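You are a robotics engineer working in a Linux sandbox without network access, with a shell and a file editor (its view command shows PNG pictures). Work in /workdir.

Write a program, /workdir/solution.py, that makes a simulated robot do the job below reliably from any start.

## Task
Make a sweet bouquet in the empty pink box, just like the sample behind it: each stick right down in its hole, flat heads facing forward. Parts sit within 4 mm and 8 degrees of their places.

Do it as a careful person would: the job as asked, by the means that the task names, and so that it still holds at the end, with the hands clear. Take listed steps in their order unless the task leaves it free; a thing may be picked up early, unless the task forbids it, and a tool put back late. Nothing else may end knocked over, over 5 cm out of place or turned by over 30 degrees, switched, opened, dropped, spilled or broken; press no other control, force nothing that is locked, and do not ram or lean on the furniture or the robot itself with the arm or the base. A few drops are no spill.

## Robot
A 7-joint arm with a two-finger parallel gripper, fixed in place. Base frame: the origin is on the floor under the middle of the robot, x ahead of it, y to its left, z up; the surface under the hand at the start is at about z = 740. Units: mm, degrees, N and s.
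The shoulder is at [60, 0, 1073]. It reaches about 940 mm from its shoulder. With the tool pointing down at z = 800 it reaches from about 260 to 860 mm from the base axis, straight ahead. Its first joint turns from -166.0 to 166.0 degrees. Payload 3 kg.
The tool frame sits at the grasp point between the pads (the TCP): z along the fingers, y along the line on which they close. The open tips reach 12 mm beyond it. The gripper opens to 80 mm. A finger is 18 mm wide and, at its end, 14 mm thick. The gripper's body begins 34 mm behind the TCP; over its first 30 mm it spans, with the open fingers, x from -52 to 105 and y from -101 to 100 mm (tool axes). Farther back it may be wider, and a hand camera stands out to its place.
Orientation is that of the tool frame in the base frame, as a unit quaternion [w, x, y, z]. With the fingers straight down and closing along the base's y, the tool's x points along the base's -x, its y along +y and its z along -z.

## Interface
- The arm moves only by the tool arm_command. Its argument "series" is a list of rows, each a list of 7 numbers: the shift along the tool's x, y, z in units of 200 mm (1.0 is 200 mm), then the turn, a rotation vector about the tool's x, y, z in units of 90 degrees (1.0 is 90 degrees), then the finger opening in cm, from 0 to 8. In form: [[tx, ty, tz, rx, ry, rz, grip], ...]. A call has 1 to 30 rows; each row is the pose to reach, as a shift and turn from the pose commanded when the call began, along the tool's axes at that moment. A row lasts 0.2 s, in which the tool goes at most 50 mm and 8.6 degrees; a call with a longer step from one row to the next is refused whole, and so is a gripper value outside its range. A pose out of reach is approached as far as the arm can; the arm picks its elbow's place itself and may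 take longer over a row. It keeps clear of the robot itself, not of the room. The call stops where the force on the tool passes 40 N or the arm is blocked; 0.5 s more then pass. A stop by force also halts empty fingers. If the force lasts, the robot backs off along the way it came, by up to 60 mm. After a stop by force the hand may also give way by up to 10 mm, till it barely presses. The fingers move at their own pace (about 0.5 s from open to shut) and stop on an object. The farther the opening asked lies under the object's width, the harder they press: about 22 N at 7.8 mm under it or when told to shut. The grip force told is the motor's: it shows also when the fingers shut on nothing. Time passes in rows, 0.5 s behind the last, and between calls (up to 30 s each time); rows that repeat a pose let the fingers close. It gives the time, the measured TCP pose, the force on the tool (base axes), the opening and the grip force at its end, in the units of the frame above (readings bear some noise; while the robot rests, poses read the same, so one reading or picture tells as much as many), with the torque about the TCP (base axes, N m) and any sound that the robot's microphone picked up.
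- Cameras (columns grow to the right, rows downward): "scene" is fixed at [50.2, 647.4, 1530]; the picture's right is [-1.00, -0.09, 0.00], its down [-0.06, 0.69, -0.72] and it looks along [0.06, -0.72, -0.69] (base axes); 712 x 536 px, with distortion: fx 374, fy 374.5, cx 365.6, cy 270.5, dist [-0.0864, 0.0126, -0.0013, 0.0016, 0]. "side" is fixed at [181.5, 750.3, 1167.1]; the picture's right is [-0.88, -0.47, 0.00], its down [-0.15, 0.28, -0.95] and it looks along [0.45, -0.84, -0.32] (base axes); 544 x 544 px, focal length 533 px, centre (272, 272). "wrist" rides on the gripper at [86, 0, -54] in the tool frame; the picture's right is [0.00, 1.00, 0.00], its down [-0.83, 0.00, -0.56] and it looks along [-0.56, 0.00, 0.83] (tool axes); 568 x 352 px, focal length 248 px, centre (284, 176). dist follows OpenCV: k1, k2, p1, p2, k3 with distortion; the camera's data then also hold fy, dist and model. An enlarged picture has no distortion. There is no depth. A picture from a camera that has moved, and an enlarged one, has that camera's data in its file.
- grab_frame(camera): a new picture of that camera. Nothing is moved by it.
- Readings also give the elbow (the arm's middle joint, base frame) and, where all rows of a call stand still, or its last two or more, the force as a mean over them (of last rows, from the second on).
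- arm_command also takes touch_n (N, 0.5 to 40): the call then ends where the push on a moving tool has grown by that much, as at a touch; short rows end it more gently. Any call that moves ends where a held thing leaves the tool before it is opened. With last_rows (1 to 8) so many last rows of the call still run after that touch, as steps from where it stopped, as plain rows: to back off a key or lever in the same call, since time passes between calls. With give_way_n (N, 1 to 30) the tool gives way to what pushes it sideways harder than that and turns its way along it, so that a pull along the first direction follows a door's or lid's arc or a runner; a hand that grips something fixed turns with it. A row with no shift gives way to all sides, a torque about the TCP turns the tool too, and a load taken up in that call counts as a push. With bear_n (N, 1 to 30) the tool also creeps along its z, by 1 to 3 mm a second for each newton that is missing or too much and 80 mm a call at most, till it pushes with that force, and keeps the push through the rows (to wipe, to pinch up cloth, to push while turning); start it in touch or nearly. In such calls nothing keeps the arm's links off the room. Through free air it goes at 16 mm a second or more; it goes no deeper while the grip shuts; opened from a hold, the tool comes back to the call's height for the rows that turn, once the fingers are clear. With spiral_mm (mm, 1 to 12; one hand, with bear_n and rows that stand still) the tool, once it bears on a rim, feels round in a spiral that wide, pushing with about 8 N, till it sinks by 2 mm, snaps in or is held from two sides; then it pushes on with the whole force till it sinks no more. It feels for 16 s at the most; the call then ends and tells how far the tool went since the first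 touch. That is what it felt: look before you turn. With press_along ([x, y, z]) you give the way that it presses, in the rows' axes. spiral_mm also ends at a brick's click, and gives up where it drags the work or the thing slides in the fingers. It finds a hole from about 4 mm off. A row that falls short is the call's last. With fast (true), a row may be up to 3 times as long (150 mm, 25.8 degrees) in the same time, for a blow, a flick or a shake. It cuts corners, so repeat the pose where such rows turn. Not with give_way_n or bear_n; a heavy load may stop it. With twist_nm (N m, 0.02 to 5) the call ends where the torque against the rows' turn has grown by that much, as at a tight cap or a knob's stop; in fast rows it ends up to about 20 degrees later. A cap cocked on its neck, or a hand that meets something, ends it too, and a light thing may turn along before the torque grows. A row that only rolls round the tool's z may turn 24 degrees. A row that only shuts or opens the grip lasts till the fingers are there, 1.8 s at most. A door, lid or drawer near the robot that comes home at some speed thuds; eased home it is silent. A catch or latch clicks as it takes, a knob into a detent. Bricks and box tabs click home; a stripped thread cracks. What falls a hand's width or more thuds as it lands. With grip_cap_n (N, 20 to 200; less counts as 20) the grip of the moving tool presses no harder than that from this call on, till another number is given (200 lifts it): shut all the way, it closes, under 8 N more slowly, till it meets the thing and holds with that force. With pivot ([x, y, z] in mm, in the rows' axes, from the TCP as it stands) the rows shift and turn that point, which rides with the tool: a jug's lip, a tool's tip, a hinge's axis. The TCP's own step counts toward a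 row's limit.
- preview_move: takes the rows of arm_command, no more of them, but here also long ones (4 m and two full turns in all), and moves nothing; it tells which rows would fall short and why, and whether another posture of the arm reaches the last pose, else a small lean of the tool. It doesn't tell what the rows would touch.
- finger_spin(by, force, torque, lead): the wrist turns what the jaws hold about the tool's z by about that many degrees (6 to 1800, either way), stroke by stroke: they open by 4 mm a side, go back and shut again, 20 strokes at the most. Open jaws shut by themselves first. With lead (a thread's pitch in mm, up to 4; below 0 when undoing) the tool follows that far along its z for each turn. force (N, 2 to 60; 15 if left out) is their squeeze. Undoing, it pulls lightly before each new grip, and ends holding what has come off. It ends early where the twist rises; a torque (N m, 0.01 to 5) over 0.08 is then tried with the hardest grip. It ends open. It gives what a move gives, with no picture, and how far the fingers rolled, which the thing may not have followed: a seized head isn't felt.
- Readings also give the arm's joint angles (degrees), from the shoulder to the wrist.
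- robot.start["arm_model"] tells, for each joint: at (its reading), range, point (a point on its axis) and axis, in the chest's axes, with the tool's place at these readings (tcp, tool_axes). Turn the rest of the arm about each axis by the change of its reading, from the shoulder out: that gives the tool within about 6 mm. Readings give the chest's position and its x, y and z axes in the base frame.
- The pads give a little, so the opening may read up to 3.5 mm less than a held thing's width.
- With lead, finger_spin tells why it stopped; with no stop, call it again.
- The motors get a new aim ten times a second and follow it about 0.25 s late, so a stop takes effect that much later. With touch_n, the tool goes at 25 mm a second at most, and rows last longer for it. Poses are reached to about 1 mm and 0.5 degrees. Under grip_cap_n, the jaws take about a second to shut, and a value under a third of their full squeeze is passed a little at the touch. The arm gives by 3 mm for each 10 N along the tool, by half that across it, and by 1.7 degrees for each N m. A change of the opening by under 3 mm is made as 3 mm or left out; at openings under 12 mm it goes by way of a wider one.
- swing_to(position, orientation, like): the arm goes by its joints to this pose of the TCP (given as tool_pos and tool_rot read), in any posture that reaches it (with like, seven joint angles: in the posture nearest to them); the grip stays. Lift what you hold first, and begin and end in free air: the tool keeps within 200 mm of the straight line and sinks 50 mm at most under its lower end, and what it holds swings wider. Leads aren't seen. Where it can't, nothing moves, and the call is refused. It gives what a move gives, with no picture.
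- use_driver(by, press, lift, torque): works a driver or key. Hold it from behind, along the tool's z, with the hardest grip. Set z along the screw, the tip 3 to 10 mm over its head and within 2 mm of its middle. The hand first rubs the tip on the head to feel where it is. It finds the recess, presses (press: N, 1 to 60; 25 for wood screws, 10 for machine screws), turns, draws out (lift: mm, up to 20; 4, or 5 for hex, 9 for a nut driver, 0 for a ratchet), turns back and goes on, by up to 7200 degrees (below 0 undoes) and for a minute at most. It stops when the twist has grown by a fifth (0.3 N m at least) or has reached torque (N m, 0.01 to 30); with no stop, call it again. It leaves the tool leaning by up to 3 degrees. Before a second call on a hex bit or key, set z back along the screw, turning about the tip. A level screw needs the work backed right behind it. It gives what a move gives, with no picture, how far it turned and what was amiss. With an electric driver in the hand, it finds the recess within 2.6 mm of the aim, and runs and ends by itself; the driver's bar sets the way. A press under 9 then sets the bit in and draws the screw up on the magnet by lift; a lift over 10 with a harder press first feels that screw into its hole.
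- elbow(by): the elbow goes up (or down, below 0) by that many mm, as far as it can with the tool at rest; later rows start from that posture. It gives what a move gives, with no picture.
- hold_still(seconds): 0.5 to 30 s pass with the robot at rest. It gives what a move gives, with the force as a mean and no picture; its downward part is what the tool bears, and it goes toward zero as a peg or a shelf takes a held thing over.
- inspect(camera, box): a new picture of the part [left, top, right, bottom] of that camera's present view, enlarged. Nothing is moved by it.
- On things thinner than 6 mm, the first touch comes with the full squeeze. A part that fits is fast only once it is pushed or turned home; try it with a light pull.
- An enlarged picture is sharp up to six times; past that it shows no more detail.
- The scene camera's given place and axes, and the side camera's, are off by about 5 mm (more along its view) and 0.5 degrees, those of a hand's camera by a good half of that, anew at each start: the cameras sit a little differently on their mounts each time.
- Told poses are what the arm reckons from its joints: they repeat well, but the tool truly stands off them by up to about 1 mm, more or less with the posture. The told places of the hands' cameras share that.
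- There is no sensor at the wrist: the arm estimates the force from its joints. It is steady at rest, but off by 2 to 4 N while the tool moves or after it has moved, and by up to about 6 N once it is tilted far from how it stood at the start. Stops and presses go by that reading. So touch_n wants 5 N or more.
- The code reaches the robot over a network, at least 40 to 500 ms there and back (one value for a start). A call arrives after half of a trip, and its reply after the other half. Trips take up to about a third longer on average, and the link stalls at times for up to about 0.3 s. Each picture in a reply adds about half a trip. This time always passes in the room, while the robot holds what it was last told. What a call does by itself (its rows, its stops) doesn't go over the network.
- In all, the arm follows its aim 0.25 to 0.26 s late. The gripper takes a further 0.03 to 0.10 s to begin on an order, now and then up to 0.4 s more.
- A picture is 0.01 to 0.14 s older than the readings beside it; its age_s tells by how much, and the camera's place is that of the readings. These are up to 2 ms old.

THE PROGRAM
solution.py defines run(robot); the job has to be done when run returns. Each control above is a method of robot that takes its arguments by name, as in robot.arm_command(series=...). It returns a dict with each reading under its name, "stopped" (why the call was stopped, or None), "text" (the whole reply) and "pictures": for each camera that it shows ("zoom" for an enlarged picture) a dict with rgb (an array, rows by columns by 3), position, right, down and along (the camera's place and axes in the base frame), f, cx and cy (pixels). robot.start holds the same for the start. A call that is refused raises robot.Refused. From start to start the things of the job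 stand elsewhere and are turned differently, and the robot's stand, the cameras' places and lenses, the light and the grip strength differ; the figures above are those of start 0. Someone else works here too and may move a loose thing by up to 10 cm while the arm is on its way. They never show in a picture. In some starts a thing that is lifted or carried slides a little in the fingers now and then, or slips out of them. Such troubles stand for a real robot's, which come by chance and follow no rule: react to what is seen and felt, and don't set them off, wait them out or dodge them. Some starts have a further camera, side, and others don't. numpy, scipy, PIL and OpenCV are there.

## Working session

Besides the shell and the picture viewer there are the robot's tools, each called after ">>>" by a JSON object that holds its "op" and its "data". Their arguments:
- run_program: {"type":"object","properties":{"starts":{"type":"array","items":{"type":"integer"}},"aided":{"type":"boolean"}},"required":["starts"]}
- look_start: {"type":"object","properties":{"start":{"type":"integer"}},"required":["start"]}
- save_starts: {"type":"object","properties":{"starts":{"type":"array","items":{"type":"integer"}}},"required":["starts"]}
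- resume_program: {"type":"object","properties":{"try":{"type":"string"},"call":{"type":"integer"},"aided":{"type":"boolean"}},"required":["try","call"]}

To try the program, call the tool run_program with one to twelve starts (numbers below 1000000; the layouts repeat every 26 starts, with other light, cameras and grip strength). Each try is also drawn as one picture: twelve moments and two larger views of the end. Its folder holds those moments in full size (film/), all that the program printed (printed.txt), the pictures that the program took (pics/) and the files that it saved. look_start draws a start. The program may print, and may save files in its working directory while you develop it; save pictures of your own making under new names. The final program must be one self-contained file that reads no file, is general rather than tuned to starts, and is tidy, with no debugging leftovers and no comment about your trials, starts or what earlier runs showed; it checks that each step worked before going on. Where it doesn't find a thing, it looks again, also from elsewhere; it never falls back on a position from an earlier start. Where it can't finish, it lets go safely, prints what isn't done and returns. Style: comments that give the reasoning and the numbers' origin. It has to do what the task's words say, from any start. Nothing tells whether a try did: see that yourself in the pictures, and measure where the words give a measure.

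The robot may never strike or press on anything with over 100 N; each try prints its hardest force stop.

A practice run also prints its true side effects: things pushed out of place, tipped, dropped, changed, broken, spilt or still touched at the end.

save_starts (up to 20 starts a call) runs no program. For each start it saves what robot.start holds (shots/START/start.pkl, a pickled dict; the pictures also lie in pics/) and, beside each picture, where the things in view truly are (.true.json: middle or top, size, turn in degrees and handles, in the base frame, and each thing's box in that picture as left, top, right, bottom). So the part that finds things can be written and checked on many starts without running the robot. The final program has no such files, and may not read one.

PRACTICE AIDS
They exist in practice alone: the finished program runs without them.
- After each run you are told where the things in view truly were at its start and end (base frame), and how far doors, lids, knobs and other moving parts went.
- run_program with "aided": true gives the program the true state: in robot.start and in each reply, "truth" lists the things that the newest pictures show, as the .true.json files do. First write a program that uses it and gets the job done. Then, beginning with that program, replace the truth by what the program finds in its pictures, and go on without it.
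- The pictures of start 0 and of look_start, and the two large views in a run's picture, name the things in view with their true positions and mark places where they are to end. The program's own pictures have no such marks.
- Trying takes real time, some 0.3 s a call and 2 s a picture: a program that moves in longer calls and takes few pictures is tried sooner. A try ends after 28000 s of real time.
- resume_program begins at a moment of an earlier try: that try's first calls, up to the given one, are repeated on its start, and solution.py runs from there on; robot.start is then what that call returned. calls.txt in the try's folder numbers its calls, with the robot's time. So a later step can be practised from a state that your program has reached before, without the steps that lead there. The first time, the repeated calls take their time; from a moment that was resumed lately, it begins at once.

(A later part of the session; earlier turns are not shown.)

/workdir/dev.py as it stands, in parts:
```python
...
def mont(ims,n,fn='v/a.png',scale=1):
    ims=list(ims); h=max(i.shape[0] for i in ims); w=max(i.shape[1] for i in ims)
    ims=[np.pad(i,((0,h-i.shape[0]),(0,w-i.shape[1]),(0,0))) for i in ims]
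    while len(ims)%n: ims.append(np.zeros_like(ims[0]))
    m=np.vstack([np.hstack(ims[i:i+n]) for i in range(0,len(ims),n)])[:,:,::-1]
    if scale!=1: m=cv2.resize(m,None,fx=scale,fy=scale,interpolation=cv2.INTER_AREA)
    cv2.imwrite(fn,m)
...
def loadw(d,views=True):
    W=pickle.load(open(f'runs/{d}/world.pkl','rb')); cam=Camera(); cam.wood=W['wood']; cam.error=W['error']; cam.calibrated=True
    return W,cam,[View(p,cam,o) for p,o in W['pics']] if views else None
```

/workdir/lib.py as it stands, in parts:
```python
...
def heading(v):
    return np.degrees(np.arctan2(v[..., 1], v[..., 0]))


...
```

```bash
cd /workdir && cat src/d_view.py src/e_find.py
```

```text
# ---------------------------------------------------------------- pictures

# Colours are told by two log ratios, a = log(red / green) and b = log(green / blue), taken
# relative to the table's wood, which removes the light's strength and the camera's cast.
# Each entry is the range of a and of b that the stuff shows between gloss and shadow.
SHADES = {
    "wood": (-0.09, 0.09, -0.13, 0.24),
    "red": (0.45, 1.60, -0.44, -0.08),
    "pink": (-0.03, 0.80, -0.72, -0.36),
    "purple": (0.00, 0.50, -1.50, -0.76),
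    "blue": (-1.30, -0.27, -1.40, -0.60),
    "green": (-1.40, -0.45, -0.20, 0.80),
    "orange": (0.19, 0.75, -0.06, 1.90),
    "yellow": (-0.35, 0.02, 0.32, 2.20),
    "gold": (-0.35, 0.33, 0.36, 2.20),
    "white": (-0.28, -0.07, -0.45, -0.22),
    "dark": (-0.10, 0.22, -0.36, 0.10),
}
GREY = np.array([-0.19, -0.33])
COLOURS = [colour for colour in SHADES if any(colour in kind.colours for kind in KINDS)]
ALIKE = ({"yellow", "gold"}, {"gold", "orange"}, {"red", "orange"}, {"purple", "pink"})    # in gloss or at rims
# the wrist camera in the tool frame, as told: right, down, along; place
MOUNT = pose(unit([[0, 1, 0], [-0.829, 0, -0.559], [-0.559, 0, 0.829]]).T, [86, 0, -54])


def alike(colour, other):
    return colour == other or {colour, other} in ALIKE


def disc(radius):
    size = 2 * max(1, int(round(radius))) + 1
    return cv2.getStructuringElement(cv2.MORPH_ELLIPSE, (size, size))


def widened(mask, radius):
    return np.uint8(cv2.distanceTransform(np.uint8(mask == 0), cv2.DIST_L2, 5) <= radius)


def fill_hull(mask, pixels):
    hull = cv2.convexHull(np.clip(pixels, -3000, 3000).round().astype(np.int32))
    cv2.fillConvexPoly(mask, hull, 1)


class Camera:
    """What is learnt about the wrist camera in this start."""

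    def __init__(self):
        self.error = np.eye(4)      # its true pose in the frame of its told pose
        self.calibrated = False
        self.wood = None            # a, b and log brightness of the table


class View:
    def __init__(self, picture, camera, opening):
        self.camera, self.rgb, self.f = camera, picture["rgb"], picture["f"]
        axes = np.array([picture["right"], picture["down"], picture["along"]]).T
        self.told = pose(Rotation.from_matrix(axes).as_matrix(), picture["position"])
        self.tool = self.told @ inverse(MOUNT)
        self.centre = np.array([picture["cx"], picture["cy"]]) - 0.5     # pixels count from 0
        self.size = np.array(self.rgb.shape[1::-1])
        self.hidden = np.zeros(self.rgb.shape[:2], np.uint8)
        for box, side in itertools.product(FINGER, (-1, 1)):
            corners = (box_points([box], 99) + opening / 2 * EY) * (1, side, 1)
            fill_hull(self.hidden, self.project(carry(self.tool, corners)))
        self.log = np.log(cv2.GaussianBlur(self.rgb.astype(np.float32), (0, 0), 0.8) + 8)
        red, green, blue = np.moveaxis(self.log, -1, 0)
        tone = np.dstack([red - green, green - blue, self.log.max(-1)])
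        # wood is the commonest warm colour; only its brightness changes between pictures
        middle, spread = ((0.27, 0.45), (0.15, 0.2)) if camera.wood is None else (camera.wood[:2], 0.08)
        woody = (np.abs(tone[..., :2] - middle) < spread).all(-1)
        if camera.wood is None:
            camera.wood = np.median(tone[woody], 0) if woody.any() else np.array([*middle, 5.0])
        light = np.median(tone[woody, 2]) if woody.mean() > 0.05 else camera.wood[2]
        self.tone = tone - np.array([*camera.wood[:2], light], np.float32)
        self.masks = {}

    @property
    def pose(self):
        return self.told @ self.camera.error

    @property
    def eye(self):
        return self.pose[:3, 3]

    def project(self, points, place=None):
        place = self.pose if place is None else place
        local = (points - place[:3, 3]) @ place[:3, :3]
        return self.centre + self.f * local[..., :2] / np.maximum(local[..., 2:], 1)

    def scale(self, points):
        """Pixels for each mm at these points."""
        return self.f / np.maximum((points - self.eye) @ self.pose[:3, 2], 1)

    def rays(self, pixels):
        flat = (pixels - self.centre) / self.f
        return unit(np.concatenate([flat, np.ones_like(flat[..., :1])], -1) @ self.pose[:3, :3].T)

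    def sample(self, image, pixels, outside=0):
        """Values of an image between its pixels; takes any shape of pixel array."""
        flat = pixels.reshape(-1, 2)
        padded = np.resize(flat, (-(-len(flat) // 1024) or 1, 1024, 2)).astype(np.float32)
        values = cv2.remap(np.asarray(image, np.float32), padded, None, cv2.INTER_LINEAR,
                           borderValue=(outside,) * 4)
        return values.reshape(-1, *image.shape[2:])[:len(flat)].reshape(pixels.shape[:-1] + image.shape[2:])

    def across(self, image, pixels, normals, reach):
        """Profiles of an image across a line, in half pixels, and their places."""
        offsets = np.arange(-np.ceil(2 * reach), np.ceil(2 * reach) + 1) / 2
        return self.sample(image, pixels[:, None] + offsets[:, None] * normals[:, None]), offsets

    def frames(self, point, margin=0.0):
        """Whether a point lies in the picture, or within `margin` mm of it."""
        ahead = (point - self.eye) @ self.pose[:3, 2] > 30
        return ahead and (np.abs(self.project(point) - self.size / 2) < self.size / 2 + margin * self.scale(point)).all()

    def shows(self, pixels):
        """Whether pixels lie in the picture and are not hidden by the hand."""
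        return self.sample(self.hidden, pixels, outside=1) < 0.01

    def mask(self, shade):
        if shade not in self.masks:
            a, b, light = np.moveaxis(self.tone, -1, 0)
            a0, a1, b0, b1 = SHADES[shade]
            found = (a > a0) & (a < a1) & (b > b0) & (b < b1)
            if shade == "gold":         # a star's facet may mirror the lamp and turn pale
                found |= (a < -0.1) & (b > -0.1) & (light > 0.25)
            elif shade == "orange":     # a star's shaded facets lie just above this line
                found &= b < 0.2 + 2.5 * a
            elif shade == "pink":       # pale pink lies near grey; pale red just above it
                found &= b < GREY[1] - 0.2 * (a - GREY[0])
            elif shade == "wood":       # the grain of both woods runs along this line
                found &= (light > -0.8) & (b > 1.45 * a - 0.11)
            elif shade == "white":
                found &= light > -0.25
            elif shade == "dark":
                found &= (light < -0.1) & (b < 1.45 * a - 0.11)
            self.masks[shade] = found.astype(np.uint8)
        return self.masks[shade]

    def any_of(self, shades):
        return np.max([self.mask(shade) for shade in shades], 0)

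    def patch(self, colour, scale):
        """A colour's mask with the gaps closed that gloss and a wrapper's print leave."""
        key = colour, min(int((6 if colour == "orange" else 1.5) * scale) + 1, 40)
        if key not in self.masks:
            self.masks[key] = 1 - widened(1 - widened(self.mask(colour), key[1]), key[1])
        return self.masks[key]


def plan_view(views, shades, cells):
    """For points on a level: in how many views each shows one of the shades, and is seen at all."""
    hits, seen = np.zeros(cells.shape[:-1]), np.zeros(cells.shape[:-1])
    for view in views:
        pixels = view.project(cells)
        shown = view.shows(pixels)
        hits += shown * view.sample(view.any_of(shades), pixels)
        seen += shown
    return hits, seen


def level_grid(centre, half, step, z):
    axis = np.arange(-half, half + step / 2, step)
    y, x = np.meshgrid(centre[1] + axis, centre[0] + axis, indexing="ij")
    return np.dstack([x, y, np.full_like(x, z)])


# ---------------------------------------------------------------- finding the table and the blocks

class Table:
    """The table top as far as it has been seen. A wall may stand at any edge but the one
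    toward the robot, and whatever else hides the wood for good counts as a tall pillar."""

    STEP, HALF = 5.0, 1300.0
    PILLAR_HEIGHT = 310.0       # the instruction card is the tallest thing about

    def __init__(self, views, z):
        self.z = z
        self.cells = level_grid((0, 0), self.HALF, self.STEP, z)
        self.hits, self.seen = plan_view(views, ["wood"], self.cells)
        wood = cv2.morphologyEx((self.hits > 0.6 * self.seen).astype(np.uint8), cv2.MORPH_OPEN, disc(4))
        self.found = wood.sum() * self.STEP ** 2 > 300 ** 2
        if not self.found:
            return
        parts, count = ndimage.label(cv2.dilate(wood, disc(12)))
        wood &= parts == np.argmax(ndimage.sum(wood, parts, range(count + 1)))
        # the true rim of the wood, not that of the pictures, lines up with the table's axes
        rim = (cv2.dilate(wood, disc(1)) > wood) & (cv2.erode(np.uint8(self.seen > 0), disc(6)) > 0)
        rim = self.cells[rim] + np.random.default_rng(0).uniform(-2.5, 2.5, (rim.sum(), 3))

        def sharpness(yaw):
            along = rim @ turn(yaw * EZ)[:, :2] + 2 * self.HALF
            return sum((np.bincount((column / 6).astype(int)) ** 2).sum() for column in along.T)

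        self.axes = turn(max(np.arange(0, 90, 0.5), key=sharpness) * EZ)
        along = self.cells[wood > 0] @ self.axes[:, :2]
        self.edges, self.walls = [], []
        for axis, side in itertools.product((0, 1), (-1, 1)):
            # the outermost 100 cells are left out: a strip of 500 by 5 mm
            edge = (side * self.axes[:, axis], np.sort(side * along[:, axis])[-100] + self.STEP)
            self.edges.append(edge)
            if edge[1] > 0:
                self.walls.append(edge)
        self.set_pillars([])

    def inside(self, points):
        """Distance from the nearest edge, below zero off the table."""
        return np.min([offset - points @ normal for normal, offset in self.edges], 0)

    def set_pillars(self, holders):
        """Patches under 60 mm across are sweets or their shadows, and are known better, as
        the blocks are. Wood that is not joined to the rest is a picture on the card."""
        free = cv2.morphologyEx(np.uint8(self.hits > 0.2 * self.seen + 0.3), cv2.MORPH_OPEN, disc(2))
        for holder in holders:
            free |= holder.distance(self.cells + (holder.pose[2, 3] - self.z) * EZ) < 20
        parts, count = ndimage.label(free)
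        covered = (parts != np.argmax(ndimage.sum(free, parts, range(count + 1)))) & (self.inside(self.cells) > -25)
        self.pillars = cv2.morphologyEx(covered.astype(np.uint8), cv2.MORPH_OPEN, disc(6))
        self.to_pillar = self.STEP * (ndimage.distance_transform_edt(1 - self.pillars)
                                      - ndimage.distance_transform_edt(self.pillars))

    def pillar_distance(self, points):
        index = (points[..., 1::-1].reshape(-1, 2).T + self.HALF) / self.STEP
        return ndimage.map_coordinates(self.to_pillar, index, order=1, mode="nearest").reshape(points.shape[:-1])

    def distance(self, points):
        """Distance from the walls and the pillars."""
        above = points[..., 2] - self.z - self.PILLAR_HEIGHT
        nearest = box_distance(np.stack([self.pillar_distance(points), above], -1))
        for normal, offset in self.walls:
            nearest = np.minimum(nearest, offset - points @ normal)
        return nearest


def search_holder(holder, views, top):
    """Likely poses of a block, the best first: its top shows its shade, the band round it
    does not. Sweets may hide either, so they count for neither."""
    step, band = 3.0, 5
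    cells = level_grid(np.mean([view.tool[:2, 3] for view in views], 0), 810, step, top)
    hits, seen = plan_view(views, [holder.shade], cells)
    seen = seen - plan_view(views, COLOURS, cells)[0]
    evidence = ((2 * hits - seen) / np.maximum(seen, 1)).astype(np.float32)
    inner = tuple(int(n) // 2 * 2 + 1 for n in holder.size[:2] / step)
    outer = tuple(n + 2 * band for n in inner)
    middle = (len(cells) - 1) / 2
    best, best_yaw = np.full(evidence.shape, -9.0), np.zeros(evidence.shape)
    for yaw in range(0, 180, 3):
        warp = cv2.getRotationMatrix2D((middle, middle), yaw, 1)
        upright = cv2.warpAffine(evidence, warp, evidence.shape)
        within, around = (cv2.boxFilter(upright, -1, size, normalize=False) for size in (inner, outer))
        score = within / np.prod(inner) - (around - within) / (np.prod(outer) - np.prod(inner))
        score = cv2.warpAffine(score, warp, evidence.shape, flags=cv2.INTER_LINEAR | cv2.WARP_INVERSE_MAP)
        best_yaw[score > best] = yaw
        best = np.maximum(best, score)
    found = []
    while best.max() > 0.8 and len(found) < 5:      # a clean block scores 2
        at = np.unravel_index(best.argmax(), best.shape)
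        found.append(pose(turn(best_yaw[at] * EZ), cells[at]))
        best[np.linalg.norm(cells - cells[at], axis=-1) < 110] = -9
    return found


def hole_contrast(holder, place, views):
    """For each hole, how much darker it looks than the top round it (log of the ratio)."""
    mouths = carry(place, holder.holes[:, :3, 3])[:, None]
    circle = ring(1, 1, 12)[:, [0, 2, 1]]
    total, count = np.zeros(len(mouths)), np.zeros(len(mouths))
    for view in views:
        inner, outer = (view.project(mouths + radius * circle) for radius in (3, 9))
        shown = view.shows(outer).all(1)
        light = view.tone[..., 2]
        total += shown * (np.median(view.sample(light, outer), 1) - view.sample(light, inner).mean(1))
        count += shown
    return total / np.maximum(count, 1)


def snap_to_holes(holder, place, views, reach=12):
    """The pose near `place`, or turned half round, at which the holes look darkest."""
    best = (-1, place)
    for yaw in np.r_[-4:5:2, 176:185:2]:
        start = place @ pose(turn(yaw * EZ))
        shifts = lattice(span(-reach, reach, 1.5), span(-reach, reach, 1.5), [0])
        mouths = carry(start, holder.holes[:, :3, 3])
        score = 0
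        for view in views:
            scale = view.scale(place[:3, 3])
            light = view.tone[..., 2]
            spot = cv2.GaussianBlur(light, (0, 0), 7 * scale) - cv2.GaussianBlur(light, (0, 0), 2.5 * scale)
            pixels = view.project(mouths + shifts[:, None])
            score = score + (np.minimum(view.sample(spot, pixels), 0.15) * view.shows(pixels)).mean(1)
        if score.max() > best[0]:
            best = (score.max(), shifted(start, shifts[score.argmax()]))
    return best[1]


def slope(profiles):
    return ndimage.gaussian_filter1d(profiles, 1.5, axis=1, order=1, mode="nearest")


def peaks(scores, offsets):
    """The place of each row's highest value, between the samples, and that value."""
    best = scores[:, 1:-1].argmax(1) + 1
    a, b, c = (scores[np.arange(len(scores)), best + k] for k in (-1, 0, 1))
    between = np.clip(0.25 * (c - a) / np.maximum(2 * b - a - c, 1e-9), -0.5, 0.5)
    return offsets[best] + between, np.where((b >= a) & (b >= c), b, 0)


def normals_of(view, points, tangents, outward):
    """Normals in the picture of a line through the points, on the side of `outward`."""
    pixels = view.project(points)
    normals = unit((view.project(points + tangents) - pixels)[:, ::-1] * [1, -1])
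    return normals * np.sign((normals * (view.project(points + outward) - pixels)).sum(1, keepdims=True))


def holder_edges(holder, view, reach, holes):
    """Finds the rims of the top and of the holes within `reach` mm of where they are
    expected. Gives the model's points, the pixels found, the rims' normals there and which
    belong to holes, and then the number of points that are in view."""
    points, outward = holder.outline()
    if holder.shade == "dark":      # a dark top has no rim to see against its own dark side
        away = (outward * (carry(inverse(holder.pose), view.eye) - points)).sum(1) < 0
        points, outward = points[away], outward[away]
    spokes = np.tile(ring(1, 1, 20)[:, [0, 2, 1]], (len(holes), 1))
    is_hole = np.arange(len(points) + len(spokes)) >= len(points)
    points = np.r_[points, np.repeat(holder.holes[holes, :3, 3], 20, 0) + MOUTH_RADIUS * spokes]
    outward = np.r_[outward, spokes] @ holder.pose[:3, :3].T
    places = carry(holder.pose, points)
    pixels, normals = view.project(places), normals_of(view, places, np.cross(outward, EZ), outward)
    scale = min(view.scale(holder.pose[:3, 3]), 10)
    # blue tells white from wood best, and green the two woods
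    light, offsets = view.across(view.rgb[..., 2 if holder.shade == "white" else 1], pixels, normals,
                                 reach * scale + 1)
    rise = slope(light) / (light.mean(1, keepdims=True) + 8)
    rise[~is_hole] *= -1 if holder.shade == "white" else 1
    rise[is_hole] *= np.abs(offsets) < 1.8 * scale + 0.5        # not as far as the bore
    shift, strength = peaks(rise, offsets)
    sweets = view.any_of(COLOURS) > (holder.shade == "white") * view.mask("pink")     # pink stripes
    clear = view.across(1.0 - (sweets | view.hidden), pixels, normals, offsets[-1] + 1)[0].min(1) > 0.5
    good = clear & (strength > 0.012)
    return (points[good], (pixels + shift[:, None] * normals)[good], normals[good], is_hole[good]), clear.sum()


def fit_holder(holder, views, reaches=(4, 2, 1.5), free=None, calibrate=False):
    """Refines a block's pose by its rims, and with `calibrate` its height and the camera's
    mount too. Gives the share of the rims in view that then lie within 0.6 mm."""
    camera, share = views[0].camera, 0.0
    for reach in reaches:
        holes = [] if reach > 4 else range(len(holder.holes)) if free is None else free
        found, counts = zip(*[holder_edges(holder, view, reach, list(holes)) for view in views])
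        if sum(len(edges[0]) for edges in found) < 25:
            return 0.0

        def moved(x):
            place = holder.pose @ pose(turn(x[2] * EZ), (x[0], x[1], x[5] if calibrate else 0))
            return place, camera.error @ pose(turn(x[9:]), x[6:9]) if calibrate else camera.error

        def misses(x):
            """x[3] and x[4] take up what blur adds to the top and to the holes all round."""
            place, error = moved(x)
            return np.concatenate([
                (((view.project(carry(place, points), view.told @ error) - pixels) * normals).sum(1)
                 + np.where(is_hole, x[4], x[3])) / view.scale(place[:3, 3])
                for view, (points, pixels, normals, is_hole) in zip(views, found)])

        weights = np.array([0.01, 0.01, 0.01, 1, 1, 0.1, 0.02, 0.02, 0.02, 0.1, 0.1, 0.1])[:12 if calibrate else 5]
        fit = least_squares(lambda x: np.r_[misses(x), weights * x], 0 * weights, loss="cauchy", f_scale=reach / 5)
        share = (np.abs(misses(fit.x)) < 0.6).sum() / sum(counts)
        holder.pose, camera.error = moved(fit.x)
    return share
```

```bash
cd /workdir && cat src/f_sweets.py src/g_room.py
```

```text
# ---------------------------------------------------------------- finding the sweets

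def blind_spots(view, sweet, others, holders):
    """Where a view tells nothing of a sweet: what lies before it, and what looks like it."""
    blind = view.hidden.copy()
    middle = sweet.pose[:3, 3]
    for other in others:
        nearer = np.linalg.norm(other.pose[:3, 3] - view.eye) < np.linalg.norm(middle - view.eye)
        if other is not sweet and (nearer or alike(other.colour, sweet.colour)):
            fill_hull(blind, view.project(carry(other.pose, other.kind.head)))
    for holder in holders:
        if holder.may_hide(middle, view.eye):
            fill_hull(blind, view.project(holder.corners()))
        elif sweet.colour == "pink":
            blind |= stripes(view, holder)
    return cv2.dilate(blind, disc(2))


def stripes(view, holder):
    """The pink sides of a bouquet box in a view."""
    block, top = np.zeros((2,) + view.hidden.shape, np.uint8)
    if holder.shade == "white":
        fill_hull(block, view.project(holder.corners()))
        fill_hull(top, view.project(holder.corners()[4:]))
    return np.uint8(block > top)


def colour_share(sweet, views, blinds=None):
    """The share of the head that shows its colour, and how many views' worth of it is seen."""
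    points = carry(sweet.pose, 0.75 * sweet.kind.head)
    hits = seen = 0
    for view, blind in zip(views, blinds or [view.hidden for view in views]):
        if view.frames(sweet.pose[:3, 3], 20):
            pixels = view.project(points)
            clear = view.sample(blind, pixels, outside=1) < 0.5
            seen += clear.mean()
            hits += (clear * view.sample(view.patch(sweet.colour, view.scale(sweet.pose[:3, 3])), pixels)).mean()
    return hits / max(seen, 0.01), seen


def head_outline(view, sweet):
    """Points of the head that make its outline in a view, and the outward normals there."""
    hulls = []
    for part in sweet.kind.parts:
        pixels = view.project(carry(sweet.pose, part))
        order = cv2.convexHull(pixels.astype(np.float32), returnPoints=False)[:, 0]
        order = np.append(order, order[0])
        sides = np.diff(pixels[order], axis=0)
        hulls.append((part[order], pixels[order[1:]], unit(sides[:, ::-1] * [1, -1]), sides))
    found = []
    for points, _, normals, sides in hulls:
        lengths = np.r_[0, np.cumsum(np.linalg.norm(sides, axis=1))]
        along = np.linspace(0, lengths[-1], 80 // (len(hulls) + 1), endpoint=False)
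        points = np.stack([np.interp(along, lengths, column) for column in points.T], 1)
        normals = normals[np.clip(np.searchsorted(lengths, along, "right") - 1, 0, len(normals) - 1)]
        beyond = view.project(carry(sweet.pose, points)) + 2 * normals
        outer = np.all([((beyond[:, None] - ends) * out).sum(-1).max(1) > 0 for _, ends, out, _ in hulls], 0)
        found.append((points[outer], normals[outer]))
    return [np.vstack(column) for column in zip(*found)]


def last_of(profiles, offsets):
    """Where profiles best fit a step from one down to nothing, and whether they do."""
    sums = np.cumsum(profiles - 0.5, axis=1)
    last = sums.argmax(1)
    return offsets[last] + (offsets[1] - offsets[0]) / 2, (sums.max(1) > 0.4) & (sums.max(1) > sums[:, -1] + 0.4)


def head_edges(view, sweet, blind, reach):
    points, normals = head_outline(view, sweet)
    pixels = view.project(carry(sweet.pose, points))
    scale = view.scale(sweet.pose[:3, 3])
    shift, good = last_of(*view.across(view.patch(sweet.colour, scale), pixels, normals, reach * scale + 1.5))
    found = pixels + shift[:, None] * normals
    clear = view.sample(blind, pixels, outside=1) < 0.5
    good &= clear & (view.sample(blind, found, outside=1) < 0.5)
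    return points[good], found[good], normals[good], clear.sum()


def stick_edges(view, sweet, blind, reach):
    """Points on the stick's middle line: between two edges that face each other at the
    stick's width. The last is the tip, with its normal along the stick, if that is seen."""
    kind = sweet.kind
    end = kind.reach - (HOLE_DEPTH + 4 if sweet.holder else -reach - 5)
    heights = -np.arange(kind.neck + 3, max(end, kind.neck + 4), 1.0)
    places = carry(sweet.pose, heights[:, None] * EZ)
    pixels, scale = view.project(places), view.scale(places)
    along = view.project(places - sweet.pose[:3, 2]) - pixels
    normals = unit(along[:, ::-1] * [1, -1])
    blue, offsets = view.across(view.log[..., 2], pixels, normals, (reach + 4) * scale.max())
    rise = slope(ndimage.uniform_filter1d(blue, 3, axis=0))
    rows, columns = np.indices(rise.shape)
    half = 2 * np.maximum(0.9 * STICK_RADIUS * scale, 1.3)[:, None]
    left, right = (ndimage.map_coordinates(rise, [rows, columns + side * half], order=1) for side in (-1, 1))
    paired = (np.abs(left - right) - np.abs(left + right)) * (np.abs(offsets) < reach * scale[:, None] + 1)
    shift, strength = peaks(ndimage.uniform_filter1d(paired, 5, axis=0), offsets)
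    cover = blind.copy()
    fill_hull(cover, view.project(carry(sweet.pose, 1.1 * kind.head)))
    clear = (view.sample(cover, pixels, outside=1) < 0.5) & (np.linalg.norm(along, axis=1) > 0.3 * scale)
    body = clear & (heights > 3 - kind.reach) & (rows[:, 0] % 3 == 0)
    good = body & (strength > 0.02)
    found = [heights[good, None] * EZ, (pixels + shift[:, None] * normals)[good], normals[good]]
    near = heights < reach + 8 - kind.reach
    if not sweet.holder and good.sum() >= 3 and clear[near].all():
        line = paired[near][:, np.abs(offsets - np.median(shift[good][-6:])) < 1.1].max(1)
        (height,), (sure,) = last_of(np.clip(line / np.median(strength[good][-6:]), 0, 1)[None], heights[near])
        if sure:
            tip = kind.tip, view.project(carry(sweet.pose, height * EZ)), unit(along[-1])
            found = [np.vstack([column] + 4 * [row]) for column, row in zip(found, tip)]
    return (*found, body.sum())


def fit_sweet(sweet, views, blinds, anchor, leeway, reaches=(6, 4, 2.5, 2)):
    """Fits a sweet to its outlines. It is expected within `leeway` (three in mm, three in
    degrees) of its present pose, along and about the axes of the frame `anchor`. Gives the
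    shares of the head's outline and of the stick that are found where they should be."""
    start, x = inverse(anchor) @ sweet.pose, np.zeros(7)
    leeway = np.r_[leeway, 0.5]         # the last: by how many pixels a colour may spread
    near = list(zip(views, blinds))

    def placed(x):
        return anchor @ pose(turn(x[3:6]), x[:3]) @ start

    def misses(x, found, spread):
        place = placed(x)
        return np.concatenate([[]] + [
            (((view.project(carry(place, points)) - pixels) * normals).sum(1) + spread) / view.scale(place[:3, 3])
            for (view, _), (points, pixels, normals, _) in zip(near, found)])

    for reach in reaches:
        heads = [head_edges(view, sweet, blind, reach) for view, blind in near]
        sticks = [stick_edges(view, sweet, blind, reach) for view, blind in near]

        def cost(x):
            """Outlines share their faults, so each point counts as if it were good to 2 mm."""
            off = np.r_[misses(x, heads, x[6]), misses(x, sticks, 0)] / (reach / 4)
            return np.r_[np.sign(off) * np.sqrt(np.log1p(off ** 2)) * reach / 8, x / leeway]

        x = least_squares(cost, x, max_nfev=15).x
        sweet.pose = placed(x)
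    return [(np.abs(misses(x, found, spread)) < 1.3).sum() / max(sum(edges[3] for edges in found), 1)
            for found, spread in ((heads, x[6]), (sticks, 0))]


def search_sample(sample, views, top):
    """The sample's sweets hide its top, so it is found by them: as the pose that has the
    most heads over its holes, at the height of whichever kind."""
    step, half = 4.0, 1200.0
    maps = []
    for kind in KINDS:
        cells = level_grid((0, 0), half, step, top + kind.reach - HOLE_DEPTH)
        hits, seen = plan_view(views, kind.colours, cells)
        maps.append(ndimage.gaussian_filter(hits / (seen + 1), 1.5))
    middle = cells[np.unravel_index(ndimage.gaussian_filter(sum(maps) ** 3, 15).argmax(), hits.shape)]
    places = (*middle[:2], top) + lattice(span(-80, 80, step), span(-80, 80, step), [0])
    best = (0, None)
    for yaw in range(0, 360, 3):
        sample.pose = pose(turn(yaw * EZ))
        heads = [np.array([sample.seat(hole, kind)[:2, 3] for hole in range(len(sample.holes))]) for kind in KINDS]
        index = [np.clip(np.rint((places[:, None, :2] + head + half) / step), 0, len(hits) - 1).astype(int)
                 for head in heads]
        score = np.max([image[at[..., 1], at[..., 0]] for image, at in zip(maps, index)], 0).sum(1)
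        if score.max() > best[0]:
            best = (score.max(), shifted(sample.pose, places[score.argmax()]))
    sample.pose = best[1] if best[0] > 3 else None      # a clear head counts about 0.7


def stray_heads(views, known, holders, table):
    """Places where several views agree on a patch of colour that no known thing explains.
    Gives colours and places, the surest first."""
    found = []
    for colour in COLOURS:
        patches = []
        for view in views:
            explained = np.zeros_like(view.hidden)
            for sweet in known:
                if alike(sweet.colour, colour):
                    fill_hull(explained, view.project(carry(sweet.pose, 1.25 * sweet.kind.head)))
            for holder in holders * (colour == "pink"):
                explained |= cv2.dilate(stripes(view, holder), disc(2))
            scale = view.f / (view.eye[2] - table.z)
            patch = np.uint8(view.patch(colour, scale) > explained)
            patches.append(cv2.morphologyEx(patch, cv2.MORPH_OPEN, disc(3 * scale)))
        cores = [cv2.GaussianBlur(patch.astype(np.float32), (0, 0), 7 * view.f / (view.eye[2] - table.z))
                 for patch, view in zip(patches, views)]
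        for patch, view in zip(patches, views):
            rays = view.rays(cv2.connectedComponentsWithStats(patch)[3][1:])
            for ray in rays[rays[:, 2] < -0.4]:
                places = view.eye + ((table.z + np.arange(4, 190, 2) - view.eye[2]) / ray[2])[:, None] * ray
                votes, seen = np.sum([(other.sample(core, other.project(places)), other.shows(other.project(places)))
                                      for other, core in zip(views, cores)], 0)
                room = np.min([table.inside(places), table.pillar_distance(places) + 10,
                               REACH - np.linalg.norm(places[:, :2], axis=1)]
                              + [holder.distance(places) - 2 for holder in holders], 0)
                score = (votes - 0.2 * seen) * (room > 0)
                if score.max() > 0.7:       # two clear views give about 1.2
                    found.append((score.max(), colour, places[score.argmax()]))
    return [entry[1:] for entry in sorted(found, key=lambda entry: -entry[0])]


def stick_direction(kind, middle, views, table):
    """The way from a head's middle along which the views show a thin white line."""
    azimuth, slant = np.radians(lattice(np.arange(0, 360, 3), np.arange(-84, 45, 4))).T
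    ways = np.c_[np.cos(slant) * np.cos(azimuth), np.cos(slant) * np.sin(azimuth), np.sin(slant)]
    ways = ways[middle[2] + kind.reach * ways[:, 2] > table.z - 6]
    points = middle + ways[:, None] * np.linspace(kind.neck + 6, kind.reach - 3, 12)[:, None]
    hits = seen = 0
    for view in views:
        if view.frames(middle, 30):
            scale = view.scale(middle)
            lines = cv2.morphologyEx(-view.tone[..., 1], cv2.MORPH_TOPHAT, disc(4 * scale + 1))
            lines = cv2.GaussianBlur(np.clip(lines * 5, 0, 1) * (1 - view.any_of(COLOURS)), (0, 0), 1.5 * scale)
            pixels = view.project(points)
            shown = view.shows(pixels)
            hits, seen = hits + shown * view.sample(lines, pixels), seen + shown
    return ways[np.sqrt(hits / (seen + 0.5)).sum(1).argmax()]


# ---------------------------------------------------------------- keeping clear

FAR = 25.0          # more room than this counts for nothing
NEED = 2.0          # room at the work: about 1 mm each for the arm and for what it has seen
FINGER_POINTS, PALM_POINTS = box_points(FINGER, 99), box_points(PALM, 45)
LAST_LINK = np.array([0, 0, -1.0]) * np.array([[140], [175], [210], [245]])


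class Obstacles:
    """What the arm has to keep clear of. Rooms are in mm, for stacks of poses. Fingertips
    may come 2 mm nearer to a level top than to anything else, since its height is known
    best; the rest of the hand stays 3 mm farther off, the arm's links by their thickness."""

    def __init__(self, model, table, holders, sweets):
        self.model, self.table, self.holders = model, table, holders
        rims = [carry(holder.pose, holder.outline(4)[0]) for holder in holders]
        self.balls = np.vstack([[0, 0, 0, 0]] + [sweet.body() for sweet in sweets]
                               + [np.c_[rim, np.zeros(len(rim))] for rim in rims])
        self.tree = cKDTree(self.balls[:, :3])

    def to_solids(self, points):
        """Distance from the table, the walls, the pillars and the blocks."""
        room = np.minimum(points[..., 2] - self.table.z, self.table.distance(points))
        for holder in self.holders:
            near = np.abs(points - holder.pose[:3, 3]).max(-1) < 240
            near &= points[..., 2] < holder.pose[2, 3] + 4 * FAR
            room[near] = np.minimum(room[near], holder.distance(points[near]))
        return room

    def to_balls(self, points, limit=FAR):
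        distance, index = self.tree.query(points, distance_upper_bound=limit + STICK_RADIUS)
        return np.minimum(distance - self.balls[index % len(self.balls), 3], limit)

    def to_all(self, points, limit=FAR):
        return np.minimum(self.to_solids(points), self.to_balls(points, limit))

    def hand_room(self, tools, openings):
        openings = np.broadcast_to(openings, len(tools))
        finger = FINGER_POINTS + openings[:, None, None] / 2 * EY
        fingers = carry(tools, np.concatenate([finger, finger * (1, -1, 1)], 1))
        room = np.minimum(self.to_solids(fingers).min(1) + 2, self.to_solids(carry(tools, PALM_POINTS)).min(1) - 3)
        return np.minimum(room, hand_to_balls(tools, openings, self.balls))

    def arm_room(self, tools):
        """The links as balls; -1 also where the pose is within 4 degrees of a joint's limit."""
        q, slack = self.model.posture(tools)
        _, points, axes = self.model.forward(q)
        elbow, wrist = points[:, 3], points[:, 5]
        links = np.stack([wrist + 45 * axes[:, 5], wrist - 45 * axes[:, 5]]
                         + [wrist + s * (elbow - wrist) for s in (0.25, 0.5, 0.75, 1)], 1)
        room = np.minimum(self.to_all(links, 80 + FAR).min(1) - 80,
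                          self.to_all(carry(tools, LAST_LINK), 56 + FAR).min(1) - 56)
        return np.where(slack > 4, room, -1), q

    def sweet_room(self, kind, places):
        return (self.to_all(carry(places, kind.body[:, :3])) - kind.body[:, 3]).min(1)

    def in_sight(self, target, eyes):
        """Whether the lines from a target to the eyes are free, but for the first 35 mm."""
        lines = target + unit(eyes - target)[:, None] * np.arange(35, 260, 8)[:, None]
        return self.to_all(lines).min(1) > 6


def hand_to_balls(tools, openings, balls):
    room = np.full(len(tools), FAR)
    low, high = tools[:, :3, 3].min(0) - 200, tools[:, :3, 3].max(0) + 200
    balls = balls[((balls[:, :3] > low) & (balls[:, :3] < high)).all(1)]
    local = carry(inverse(tools), balls[:, :3])
    which, ball = np.nonzero(((local > PALM[:, 0].min(0) - FAR) & (local < (106 + FAR, 105 + FAR, 12 + FAR))).all(-1))
    local = local[which, ball]
    from_pad = np.c_[local[:, 0], np.abs(local[:, 1]) - openings[which] / 2, local[:, 2]]
    for points, boxes, margin in ((from_pad, FINGER, 0), (local, PALM, 3)):
        for box in boxes:
            distance = box_distance(np.abs(points - box.mean(0)) - (box[1] - box[0]) / 2)
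            np.minimum.at(room, which, distance - balls[ball, 3] - margin)
    return room


class Load:
    """A sweet in the hand, with its pose in the tool frame."""

    def __init__(self, sweet, grip):
        self.sweet, self.grip = sweet, grip


def stations_above(tool):
    """A pose and poses higher up, also nearer to the base and more upright, as reach and
    walls may ask for."""
    inward = -unit(tool[:3, 3] * (1, 1, 0))
    lean, _ = lean_and_yaw(tool[:3, :3])
    found = [tool]
    for height, (way, share) in itertools.product((930, 1000, 1080, 1150), ((0, 0), (70, 0.3), (180, 0.7))):
        if height > tool[2, 3] - way / 3:
            place = (*(tool[:3, 3] + way * inward)[:2], max(height, tool[2, 3]))
            found.append(pose(turn(-share * lean) @ tool[:3, :3], place))
    return np.array(found)


def find_way(arm, obstacles, start, goal, opening, load=None):
    """The shortest clear way from pose to pose, over a station above each end. Gives the
    poses to go to, one after the other, or None."""
    def rooms(tools):
        room, q = obstacles.arm_room(tools)
        room = np.minimum(room, obstacles.hand_room(tools, opening))
        if load:
            room = np.minimum(room, obstacles.sweet_room(load.sweet.kind, tools @ load.grip))
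        return room, q

    ends = np.array([start, goal])
    at_ends = np.minimum(rooms(ends)[0] - 1, NEED)

    def clear(tools):
        """The room asked for grows to 12 mm away from the ends, where the arm goes faster."""
        room, q = rooms(tools)
        moved = np.linalg.norm(carry(tools, 100 * np.eye(3))[:, None] - carry(ends, 100 * np.eye(3)), axis=-1).max(-1)
        return room >= np.minimum((at_ends + 0.12 * moved).min(1), 12), q

    checked = {}

    def leg_clear(a, b):
        key = a.tobytes() + b.tobytes()
        if key not in checked:
            good, q = clear(arm.path(a, b, step=10, degrees=3.5))
            checked[key] = good.all() and np.abs(np.diff(q, axis=0)).max() < 25
        return checked[key]

    def length(way):
        return sum(np.linalg.norm((b - a)[:3, 3]) + 30 * np.any(a != b) for a, b in zip(way, way[1:]))

    outs, ins = ([tools[0], *tools[1:][clear(tools[1:])[0]]] if len(tools) > 1 else tools
                 for tools in map(stations_above, ends))
    for way in sorted(([start, a, b, goal] for a in outs for b in ins), key=length):
        legs = [(a, b) for a, b in zip(way, way[1:]) if np.any(a != b)]
        if all(leg_clear(*leg) for leg in legs[:1] + legs[:0:-1]):
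            return [b for _, b in legs]
    return None


def view_poses(arm, obstacles, target, distance, wanted, opening):
    """Tool poses from which the camera looks at a target, as nearly as can be from the
    wanted direction; the best first. The target lies 6 degrees off the picture's middle,
    away from the fingers."""
    aside = unit(np.cross(wanted, (0.3, 0.9, 0.1)))
    offs = [(0, 0)] + list(itertools.product((14, 28, 42), range(0, 360, 45)))
    ways = np.array([turn(about * wanted) @ turn(off * aside) @ wanted for off, about in offs])
    ways = ways[ways[:, 2] > 0.55]
    rolls = pose(turn(np.arange(0, 360, 20)[:, None] * EZ) @ turn(-6 * EX))
    tools = (frame_of(-ways, (0.3, 0.9, 0), target + distance * ways)[:, None] @ rolls @ inverse(MOUNT)).reshape(-1, 4, 4)
    cost = np.repeat(angle_between(ways, wanted) + 25 * ~obstacles.in_sight(target, target + distance * ways), len(rolls))
    lean = angle_between(tools[:, :3, 2], -EZ)
    room, q = obstacles.arm_room(tools)
    cost += 0.5 * np.maximum(lean - 30, 0) + 0.06 * np.abs(q - arm.joints()).max(1)
    good = (lean < 55) & (np.minimum(room, obstacles.hand_room(tools, opening)) > 15)
    return tools[good][np.argsort(cost[good])]
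```

```bash
cd /workdir && cat src/h_scene.py exp_survey.py
```

```text
# ---------------------------------------------------------------- what is known of the scene

class Scene:
    """The table and the things on it, as the pictures have shown them so far."""

    def __init__(self, model):
        self.model, self.table = model, None
        self.box, self.sample, self.stands = bouquet_box("box"), bouquet_box("sample"), []
        self.sweets = []        # those of the kit, wherever they are
        self.pattern = []       # those of the sample

    def holders(self):
        found = [holder for holder in (self.box, *self.stands, self.sample) if holder.pose is not None]
        return found + [plinth(self.sample)] if self.sample.pose is not None else found

    def obstacles(self, without=(), also=()):
        sweets = [sweet for sweet in (*self.sweets, *self.pattern, *also) if sweet not in without]
        return Obstacles(self.model, self.table, self.holders(), sweets)

    def free_holes(self, holder):
        taken = {sweet.hole for sweet in self.sweets + self.pattern if sweet.holder is holder}
        return [hole for hole in range(len(holder.holes)) if hole not in taken]

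    def refit_holder(self, holder, views, reaches=(4, 2, 1.5), **options):
        """Fits a block anew, with the sweets in it; leaves it as it was if it does not fit."""
        before = holder.pose
        if fit_holder(holder, views, reaches, self.free_holes(holder), **options) < 0.25:
            holder.pose = before
            return False
        for sweet in self.sweets:
            if sweet.holder is holder:
                sweet.pose = holder.pose @ inverse(before) @ sweet.pose
        return True

    def find_box(self, views):
        """Other white patches (the card, the sample) have no holes: the box's are 0.2 to 0.5 darker."""
        places = [snap_to_holes(self.box, place, views)
                  for place in search_holder(self.box, views, self.table.z + self.box.size[2])]
        contrasts = [np.percentile(hole_contrast(self.box, place, views), 70) for place in places]
        self.box.pose = places[int(np.argmax(contrasts))] if max(contrasts, default=0) > 0.1 else None
        if self.box.pose is not None and not self.refit_holder(self.box, views, (8, 4, 2)):
            self.box.pose = None

    def find_stands(self, views):
        for place in search_holder(stand(), views, self.table.z + stand().size[2]):
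            block = stand()
            block.pose = place
            apart = all(other.distance(place[:3, 3]) > 50 for other in self.holders())
            if apart and self.table.inside(place[:3, 3]) > 50 and self.refit_holder(block, views, (8, 4, 2, 1.5)):
                self.stands.append(block)

    def clear_views(self, sweet, views):
        """The views that show the most of a sweet, eight at the most, and their blind spots."""
        rated = []
        for view in views:
            if view.frames(sweet.pose[:3, 3], 10):
                blind = blind_spots(view, sweet, self.sweets + self.pattern, self.holders())
                rated.append((colour_share(sweet, [view], [blind])[1] * view.scale(sweet.pose[:3, 3]), view, blind))
        rated = sorted(rated, key=lambda entry: -entry[0])[:8]
        return [entry[1] for entry in rated], [entry[2] for entry in rated]

    def lying_flat(self, sweet):
        """The pose near a sweet's in which it lies flat on the table or a block, if there is one."""
        middle, up = sweet.pose[:3, 3], sweet.pose[:3, 2]
        levels = [self.table.z] + [holder.pose[2, 3] for holder in self.holders()]
        gaps = np.array(levels) + sweet.kind.half[1] - middle[2]
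        gap = gaps[np.abs(gaps).argmin()]
        if abs(gap) < 3 and sweet.kind is BALL:
            return shifted(sweet.pose, gap * EZ)
        if abs(gap) < 3 and abs(up[2]) < 0.04 and abs(sweet.pose[2, 1]) > 0.96:
            return frame_of(up * (1, 1, 0), sweet.pose[2, 1] * EZ, middle + gap * EZ)
        return None

    def refit(self, sweet, views, blinds, loosely=False):
        """Fits a sweet within what its support leaves free. Gives how well it fits, from 0
        to 1 (true ones score over 0.3), or None if too little of it is in view."""
        if colour_share(sweet, views, blinds)[1] < 0.4:
            return None
        if sweet.holder:        # the fit is loose by 2 degrees, about the hole's middle
            anchor = sweet.holder.pose @ sweet.holder.holes[sweet.hole] @ pose(pos=-HOLE_DEPTH / 2 * EZ)
            outline, stick = fit_sweet(sweet, views, blinds, anchor, (0.7, 0.7, 1, 1.5, 1.5, 20))
            return outline * colour_share(sweet, views, blinds)[0]
        leeway = (10, 10, 10, 15, 15, 15) if loosely else (4, 4, 1, 1.5, 1.5, 5)
        outline, stick = fit_sweet(sweet, views, blinds, pose(pos=sweet.pose[:3, 3]), leeway)
        flat = self.lying_flat(sweet)
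        if flat is not None:
            sweet.pose, tilt = flat, 2 if sweet.kind is BALL else 0.2
            fit_sweet(sweet, views, blinds, pose(pos=flat[:3, 3]), (4, 4, 0.1, tilt, tilt, 5), (2.5, 2))
        return outline * colour_share(sweet, views, blinds)[0] * min(1, 0.3 + stick)

    def rate(self, sweet, views):
        """Fits a sweet that is only supposed so far, from other beginnings too if need be."""
        views, blinds = self.clear_views(sweet, views)
        slides = [] if sweet.holder else [pose(pos=side * sweet.kind.half[2] / 2 * EZ) for side in (-1, 1)]
        spins = [] if sweet.kind is BALL else [pose(turn(angle * EZ)) for angle in (-50, 50, 90)]
        best = (0, sweet.pose)
        for place in sweet.pose @ np.array([np.eye(4), *slides, *spins]):
            sweet.pose = place
            if best[0] < 0.45 and colour_share(sweet, views, blinds)[0] > 0.3:
                quality = self.refit(sweet, views, blinds, loosely=True) or 0
                best = max(best, (quality, sweet.pose), key=lambda entry: entry[0])
        sweet.pose = best[1]
        return best[0]

    def admit(self, supposed, views, into):
        """Takes up the supposed sweets that fit and have their place to themselves, best first."""
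        def crowded(sweet):
            return any(np.linalg.norm((sweet.pose - other.pose)[:3, 3]) < (22 if alike(sweet.colour, other.colour) else 10)
                       or sweet.holder and (sweet.holder, sweet.hole) == (other.holder, other.hole)
                       for other in self.sweets + self.pattern)

        rated = [(self.rate(sweet, views), sweet) for sweet in supposed if not crowded(sweet)]
        for quality, sweet in sorted(rated, key=lambda entry: -entry[0]):
            sweet.quality = quality
            if quality > 0.25 and not crowded(sweet):
                into.append(sweet)

    def read_holes(self, holder, views, into):
        """Supposes each sort in each free hole. Sweets that are known hide others, so it
        is done till nothing more turns up."""
        count = -1
        while count < len(into):
            count = len(into)
            supposed = [Sweet(kind, colour, holder.seat(hole, kind), holder, hole)
                        for hole in self.free_holes(holder) for kind, colour in SORTS]
            self.admit([sweet for sweet in supposed if colour_share(sweet, views)[0] > 0.2], views, into)

    def find_strays(self, views):
        heads = []
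        for colour, middle in stray_heads(views, self.sweets + self.pattern, self.holders(), self.table):
            if all(other != colour or np.linalg.norm(middle - place) > 15 for other, place in heads):
                heads.append((colour, middle))
        supposed = [Sweet(kind, colour, frame_of(-stick_direction(kind, middle, views, self.table), EZ, middle))
                    for colour, middle in heads for kind in KINDS if colour in kind.colours]
        self.admit(supposed, views, self.sweets)

    def find_sweets(self, views):
        """Keeps the known sweets that are still in their places and looks for the others."""
        for sweet in list(self.sweets):
            quality = self.refit(sweet, *self.clear_views(sweet, views))
            if quality is not None and quality < 0.2:
                self.sweets.remove(sweet)
        for _ in range(2):
            for holder in (self.box, *self.stands):
                self.read_holes(holder, views, self.sweets)
            self.find_strays(views)

    def lacking(self):
        """The sorts of the sample of which the kit has shown too few."""
        wanted, found = (Counter(str(sweet) for sweet in sweets) for sweets in (self.pattern, self.sweets))
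        return list(wanted - found)


class Unfinished(Exception):
    """The job cannot be carried on."""


class Surprise(Exception):
    """Something is not as the scene has it."""


class Surveyor:
    """Takes the camera about and keeps the scene up to date."""

    def __init__(self, robot):
        self.robot, self.arm, self.camera = robot, Arm(robot), Camera()
        self.scene = Scene(self.arm.model)

    def picture(self, target=None, width=None):
        """The wrist camera's whole view, or so many mm of it round a target."""
        if target is None:
            return View(self.robot.grab_frame(camera="wrist")["pictures"]["wrist"], self.camera, self.arm.width())
        whole = self.robot.start["pictures"]["wrist"]
        size = np.array(whole["rgb"].shape[1::-1])
        local = carry(inverse(self.arm.measured() @ MOUNT), target)
        half = size / 2 * np.clip(width * whole["f"] / local[2] / size[0], 1 / 6, 1)
        middle = np.clip((whole["cx"], whole["cy"]) + whole["f"] * local[:2] / local[2], half, size - half)
        box = np.rint(np.r_[middle - half, middle + half]).astype(int).tolist()
        return View(self.robot.inspect(camera="wrist", box=box)["pictures"]["zoom"], self.camera, self.arm.width())

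    def travel(self, goal, obstacles, load=None):
        """Goes to a pose by a clear way; False if there is none."""
        way = find_way(self.arm, obstacles, self.arm.aim, goal, self.arm.opening, load)
        for station in way or []:
            if not self.arm.move(station):
                raise Surprise(f"the arm was stopped on its way ({self.arm.reading['stopped']})")
        return way is not None

    def look(self, target, distance, direction=EZ, width=None):
        """A list with one view of the target, or with none if the camera cannot get there."""
        obstacles = self.scene.obstacles()
        for tool in view_poses(self.arm, obstacles, target, distance, unit(direction), self.arm.opening)[:12:3]:
            if self.travel(tool, obstacles):
                return [self.picture(target, width) if width else self.picture()]
        return []

    def look_round(self, target, distance, width, count, first=0, slant=30):
        """Views of a target from evenly spread sides."""
        bearings = heading(-target) + first + (np.arange(count) - (count - 1) / 2) * 360 / max(count, 3)
        return [view for bearing in bearings
                for view in self.look(target, distance, turn(bearing * EZ) @ turn(slant * EY) @ EZ, width)]

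    def first_look(self):
        """Nothing is known of the room yet but that the way back toward the base is free. From
        there, three views of 98 degrees each, 50 apart, show the table and its walls."""
        views = [View(self.robot.start["pictures"]["wrist"], self.camera, self.arm.width())]
        outward = self.arm.aim[:3, 3] * (1, 1, 0)
        place = 330 * unit(outward) + (TABLE_Z + 380) * EZ
        self.arm.move(pose(self.arm.aim[:3, :3], place))
        for aside in (-50, 0, 50):
            self.arm.move(pose(turn((heading(outward) + aside) * EZ) @ DOWN, place))
            views.append(self.picture())
        self.scene.table = Table(views, TABLE_Z)
        if not self.scene.table.found:
            raise Unfinished("the table was not found")
        return views

    def tour(self, attempt):
        """Views from above of the table within reach, every 190 mm; each attempt has its own
        places. From 430 mm the hand passes over all that is not yet known."""
        table, box = self.scene.table, self.scene.box
        steps = 190 * (np.arange(-6, 6) + 0.5 * (attempt % 2))
        targets = lattice(steps, steps + 63 * (attempt // 2), [0]) @ table.axes.T + table.z * EZ
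        radius = np.linalg.norm(targets[:, :2], axis=1)
        wanted = (radius > 330) & (radius < 920) & (table.inside(targets) > 0) & (table.pillar_distance(targets) > -50)
        if box.pose is not None and attempt == 0:
            wanted &= np.linalg.norm(targets - box.pose[:3, 3], axis=1) < 540
        targets, views = list(targets[wanted]), []
        while targets:
            target = targets.pop(int(np.argmin(np.linalg.norm(targets - self.arm.aim[:3, 3], axis=1))))
            views += self.look(target, 430)
        return views

    def calibrate(self, views):
        """The box's holes, seen from all sides, tell how the camera really sits."""
        box = self.scene.box
        close = self.look_round(box.pose[:3, 3], 290, 340, 4)
        if self.scene.refit_holder(box, views + close, (4, 2, 1.5, 1.5), calibrate=True):
            self.scene.table.z = box.pose[2, 3] - box.size[2]
        return close

    def read_sample(self, views):
        scene, sample = self.scene, self.scene.sample
        search_sample(sample, views, scene.table.z + PLINTH_HEIGHT + sample.size[2])
        if sample.pose is None:
            return []
        middle, close = carry(sample.pose, 50 * EZ), []
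        for aside in (-25, 25):
            close += self.look(middle, 330, sample.pose[:3, :3] @ turn(aside * EY) @ (0, -0.6, 1), 420)
        scene.pattern.clear()
        scene.refit_holder(sample, views + close, (8, 4, 2))
        scene.read_holes(sample, views + close, scene.pattern)
        return close

    def survey(self):
        """Finds all that the job needs, looking again from elsewhere for what is lacking."""
        scene = self.scene
        first = scene.table is None
        views = self.first_look() if first else []
        for attempt in range(4):
            if first and scene.box.pose is None:
                scene.find_box(views)
            views += self.tour(attempt)
            if first:
                scene.table = Table(views, scene.table.z)
            for holder in (scene.box, *scene.stands):
                if holder.pose is not None and not scene.refit_holder(holder, views, (6, 3, 1.5)):
                    holder.pose = None
            scene.stands = [block for block in scene.stands if block.pose is not None]
            scene.sweets = [sweet for sweet in scene.sweets if not sweet.holder or sweet.holder.pose is not None]
            if scene.box.pose is None:
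                scene.find_box(views)
            if scene.box.pose is None:
                continue
            if not self.camera.calibrated:
                views += self.calibrate(views)
                self.camera.calibrated = True
            scene.find_stands(views)
            if first and (attempt or scene.free_holes(scene.sample)):
                views += self.read_sample(views)
            scene.table.set_pillars(scene.holders())
            scene.find_sweets(views)
            for sweet in [sweet for sweet in scene.sweets if not sweet.holder and not sweet.seen_close]:
                middle = carry(sweet.pose, sweet.kind.tip / 3)
                views += self.look_round(middle, 250, 300, 2, 90 * attempt, 25)
                scene.refit(sweet, *scene.clear_views(sweet, views), loosely=True)
                sweet.seen_close = True
            if scene.lacking():
                scene.find_sweets(views)
            if not scene.lacking() and not scene.free_holes(scene.sample):
                return views
        if scene.box.pose is None or not scene.pattern:
            raise Unfinished("the empty box or the sample was not found")
        return views

import pickle,time
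def run(robot):
    t0=time.time()
    S=Surveyor(robot); pics=[]
    init=View.__init__
    def keep(self,picture,camera,opening):
        init(self,picture,camera,opening); pics.append((picture,opening))
    View.__init__=keep
    try:
        S.survey()
    except Exception as e:
        import traceback; print(traceback.format_exc()[-900:])
    sc=S.scene
    print('t',round(time.time()-t0),'pics',len(pics),'stands',len(sc.stands),'sweets',len(sc.sweets),'pattern',len(sc.pattern),sc.lacking())
    def H(h): return None if h is None else sc.holders().index(h)
    pickle.dump(dict(start=robot.start,pics=pics,error=S.camera.error,wood=S.camera.wood,z=sc.table.z,edges=sc.table.edges,pillars=sc.table.pillars,
        holders=[(h.name,h.pose) for h in sc.holders()],sweets=[(s.kind.name,s.colour,s.pose,H(s.holder),s.hole,s.quality) for s in sc.sweets+sc.pattern],aim=S.arm.aim,reading=S.arm.reading),open('world.pkl','wb'))
```

View /workdir/start0/pics/000_scene.png

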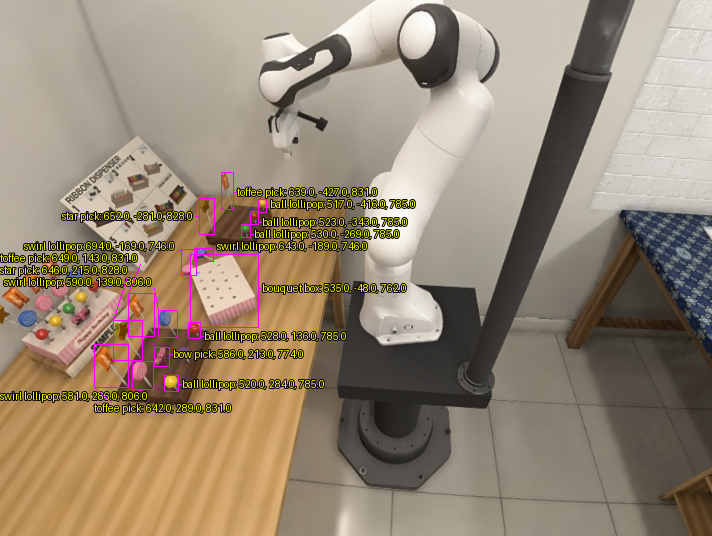

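```bash
cd /workdir && python3 - <<'E'
from dev import *
W,cam,views=loadw('009_start0')
print(len(views)); 
for h in W['holders']: print(h[0],h[1][:3,3],heading(h[1][:3,0]))
print([(n.round(2),round(o)) for n,o in W['edges']])
mont([v.rgb for v in views[:30]],6,scale=0.5)
E
```

```text
112
box [534.8 -47.9 785.5] -52.59968615533473
stand [ 585.4 -348.2  776.5] 85.1638789848086
stand [585.5 213.2 776.5] 93.04268399121511
sample [724.  708.  819.5] 135.0
plinth [724.  708.  774.5] 135.0
[(array([-1., -0., -0.]), -235), (array([1., 0., 0.]), 1035), (array([-0., -1., -0.]), 565), (array([0., 1., 0.]), 1155)]
```

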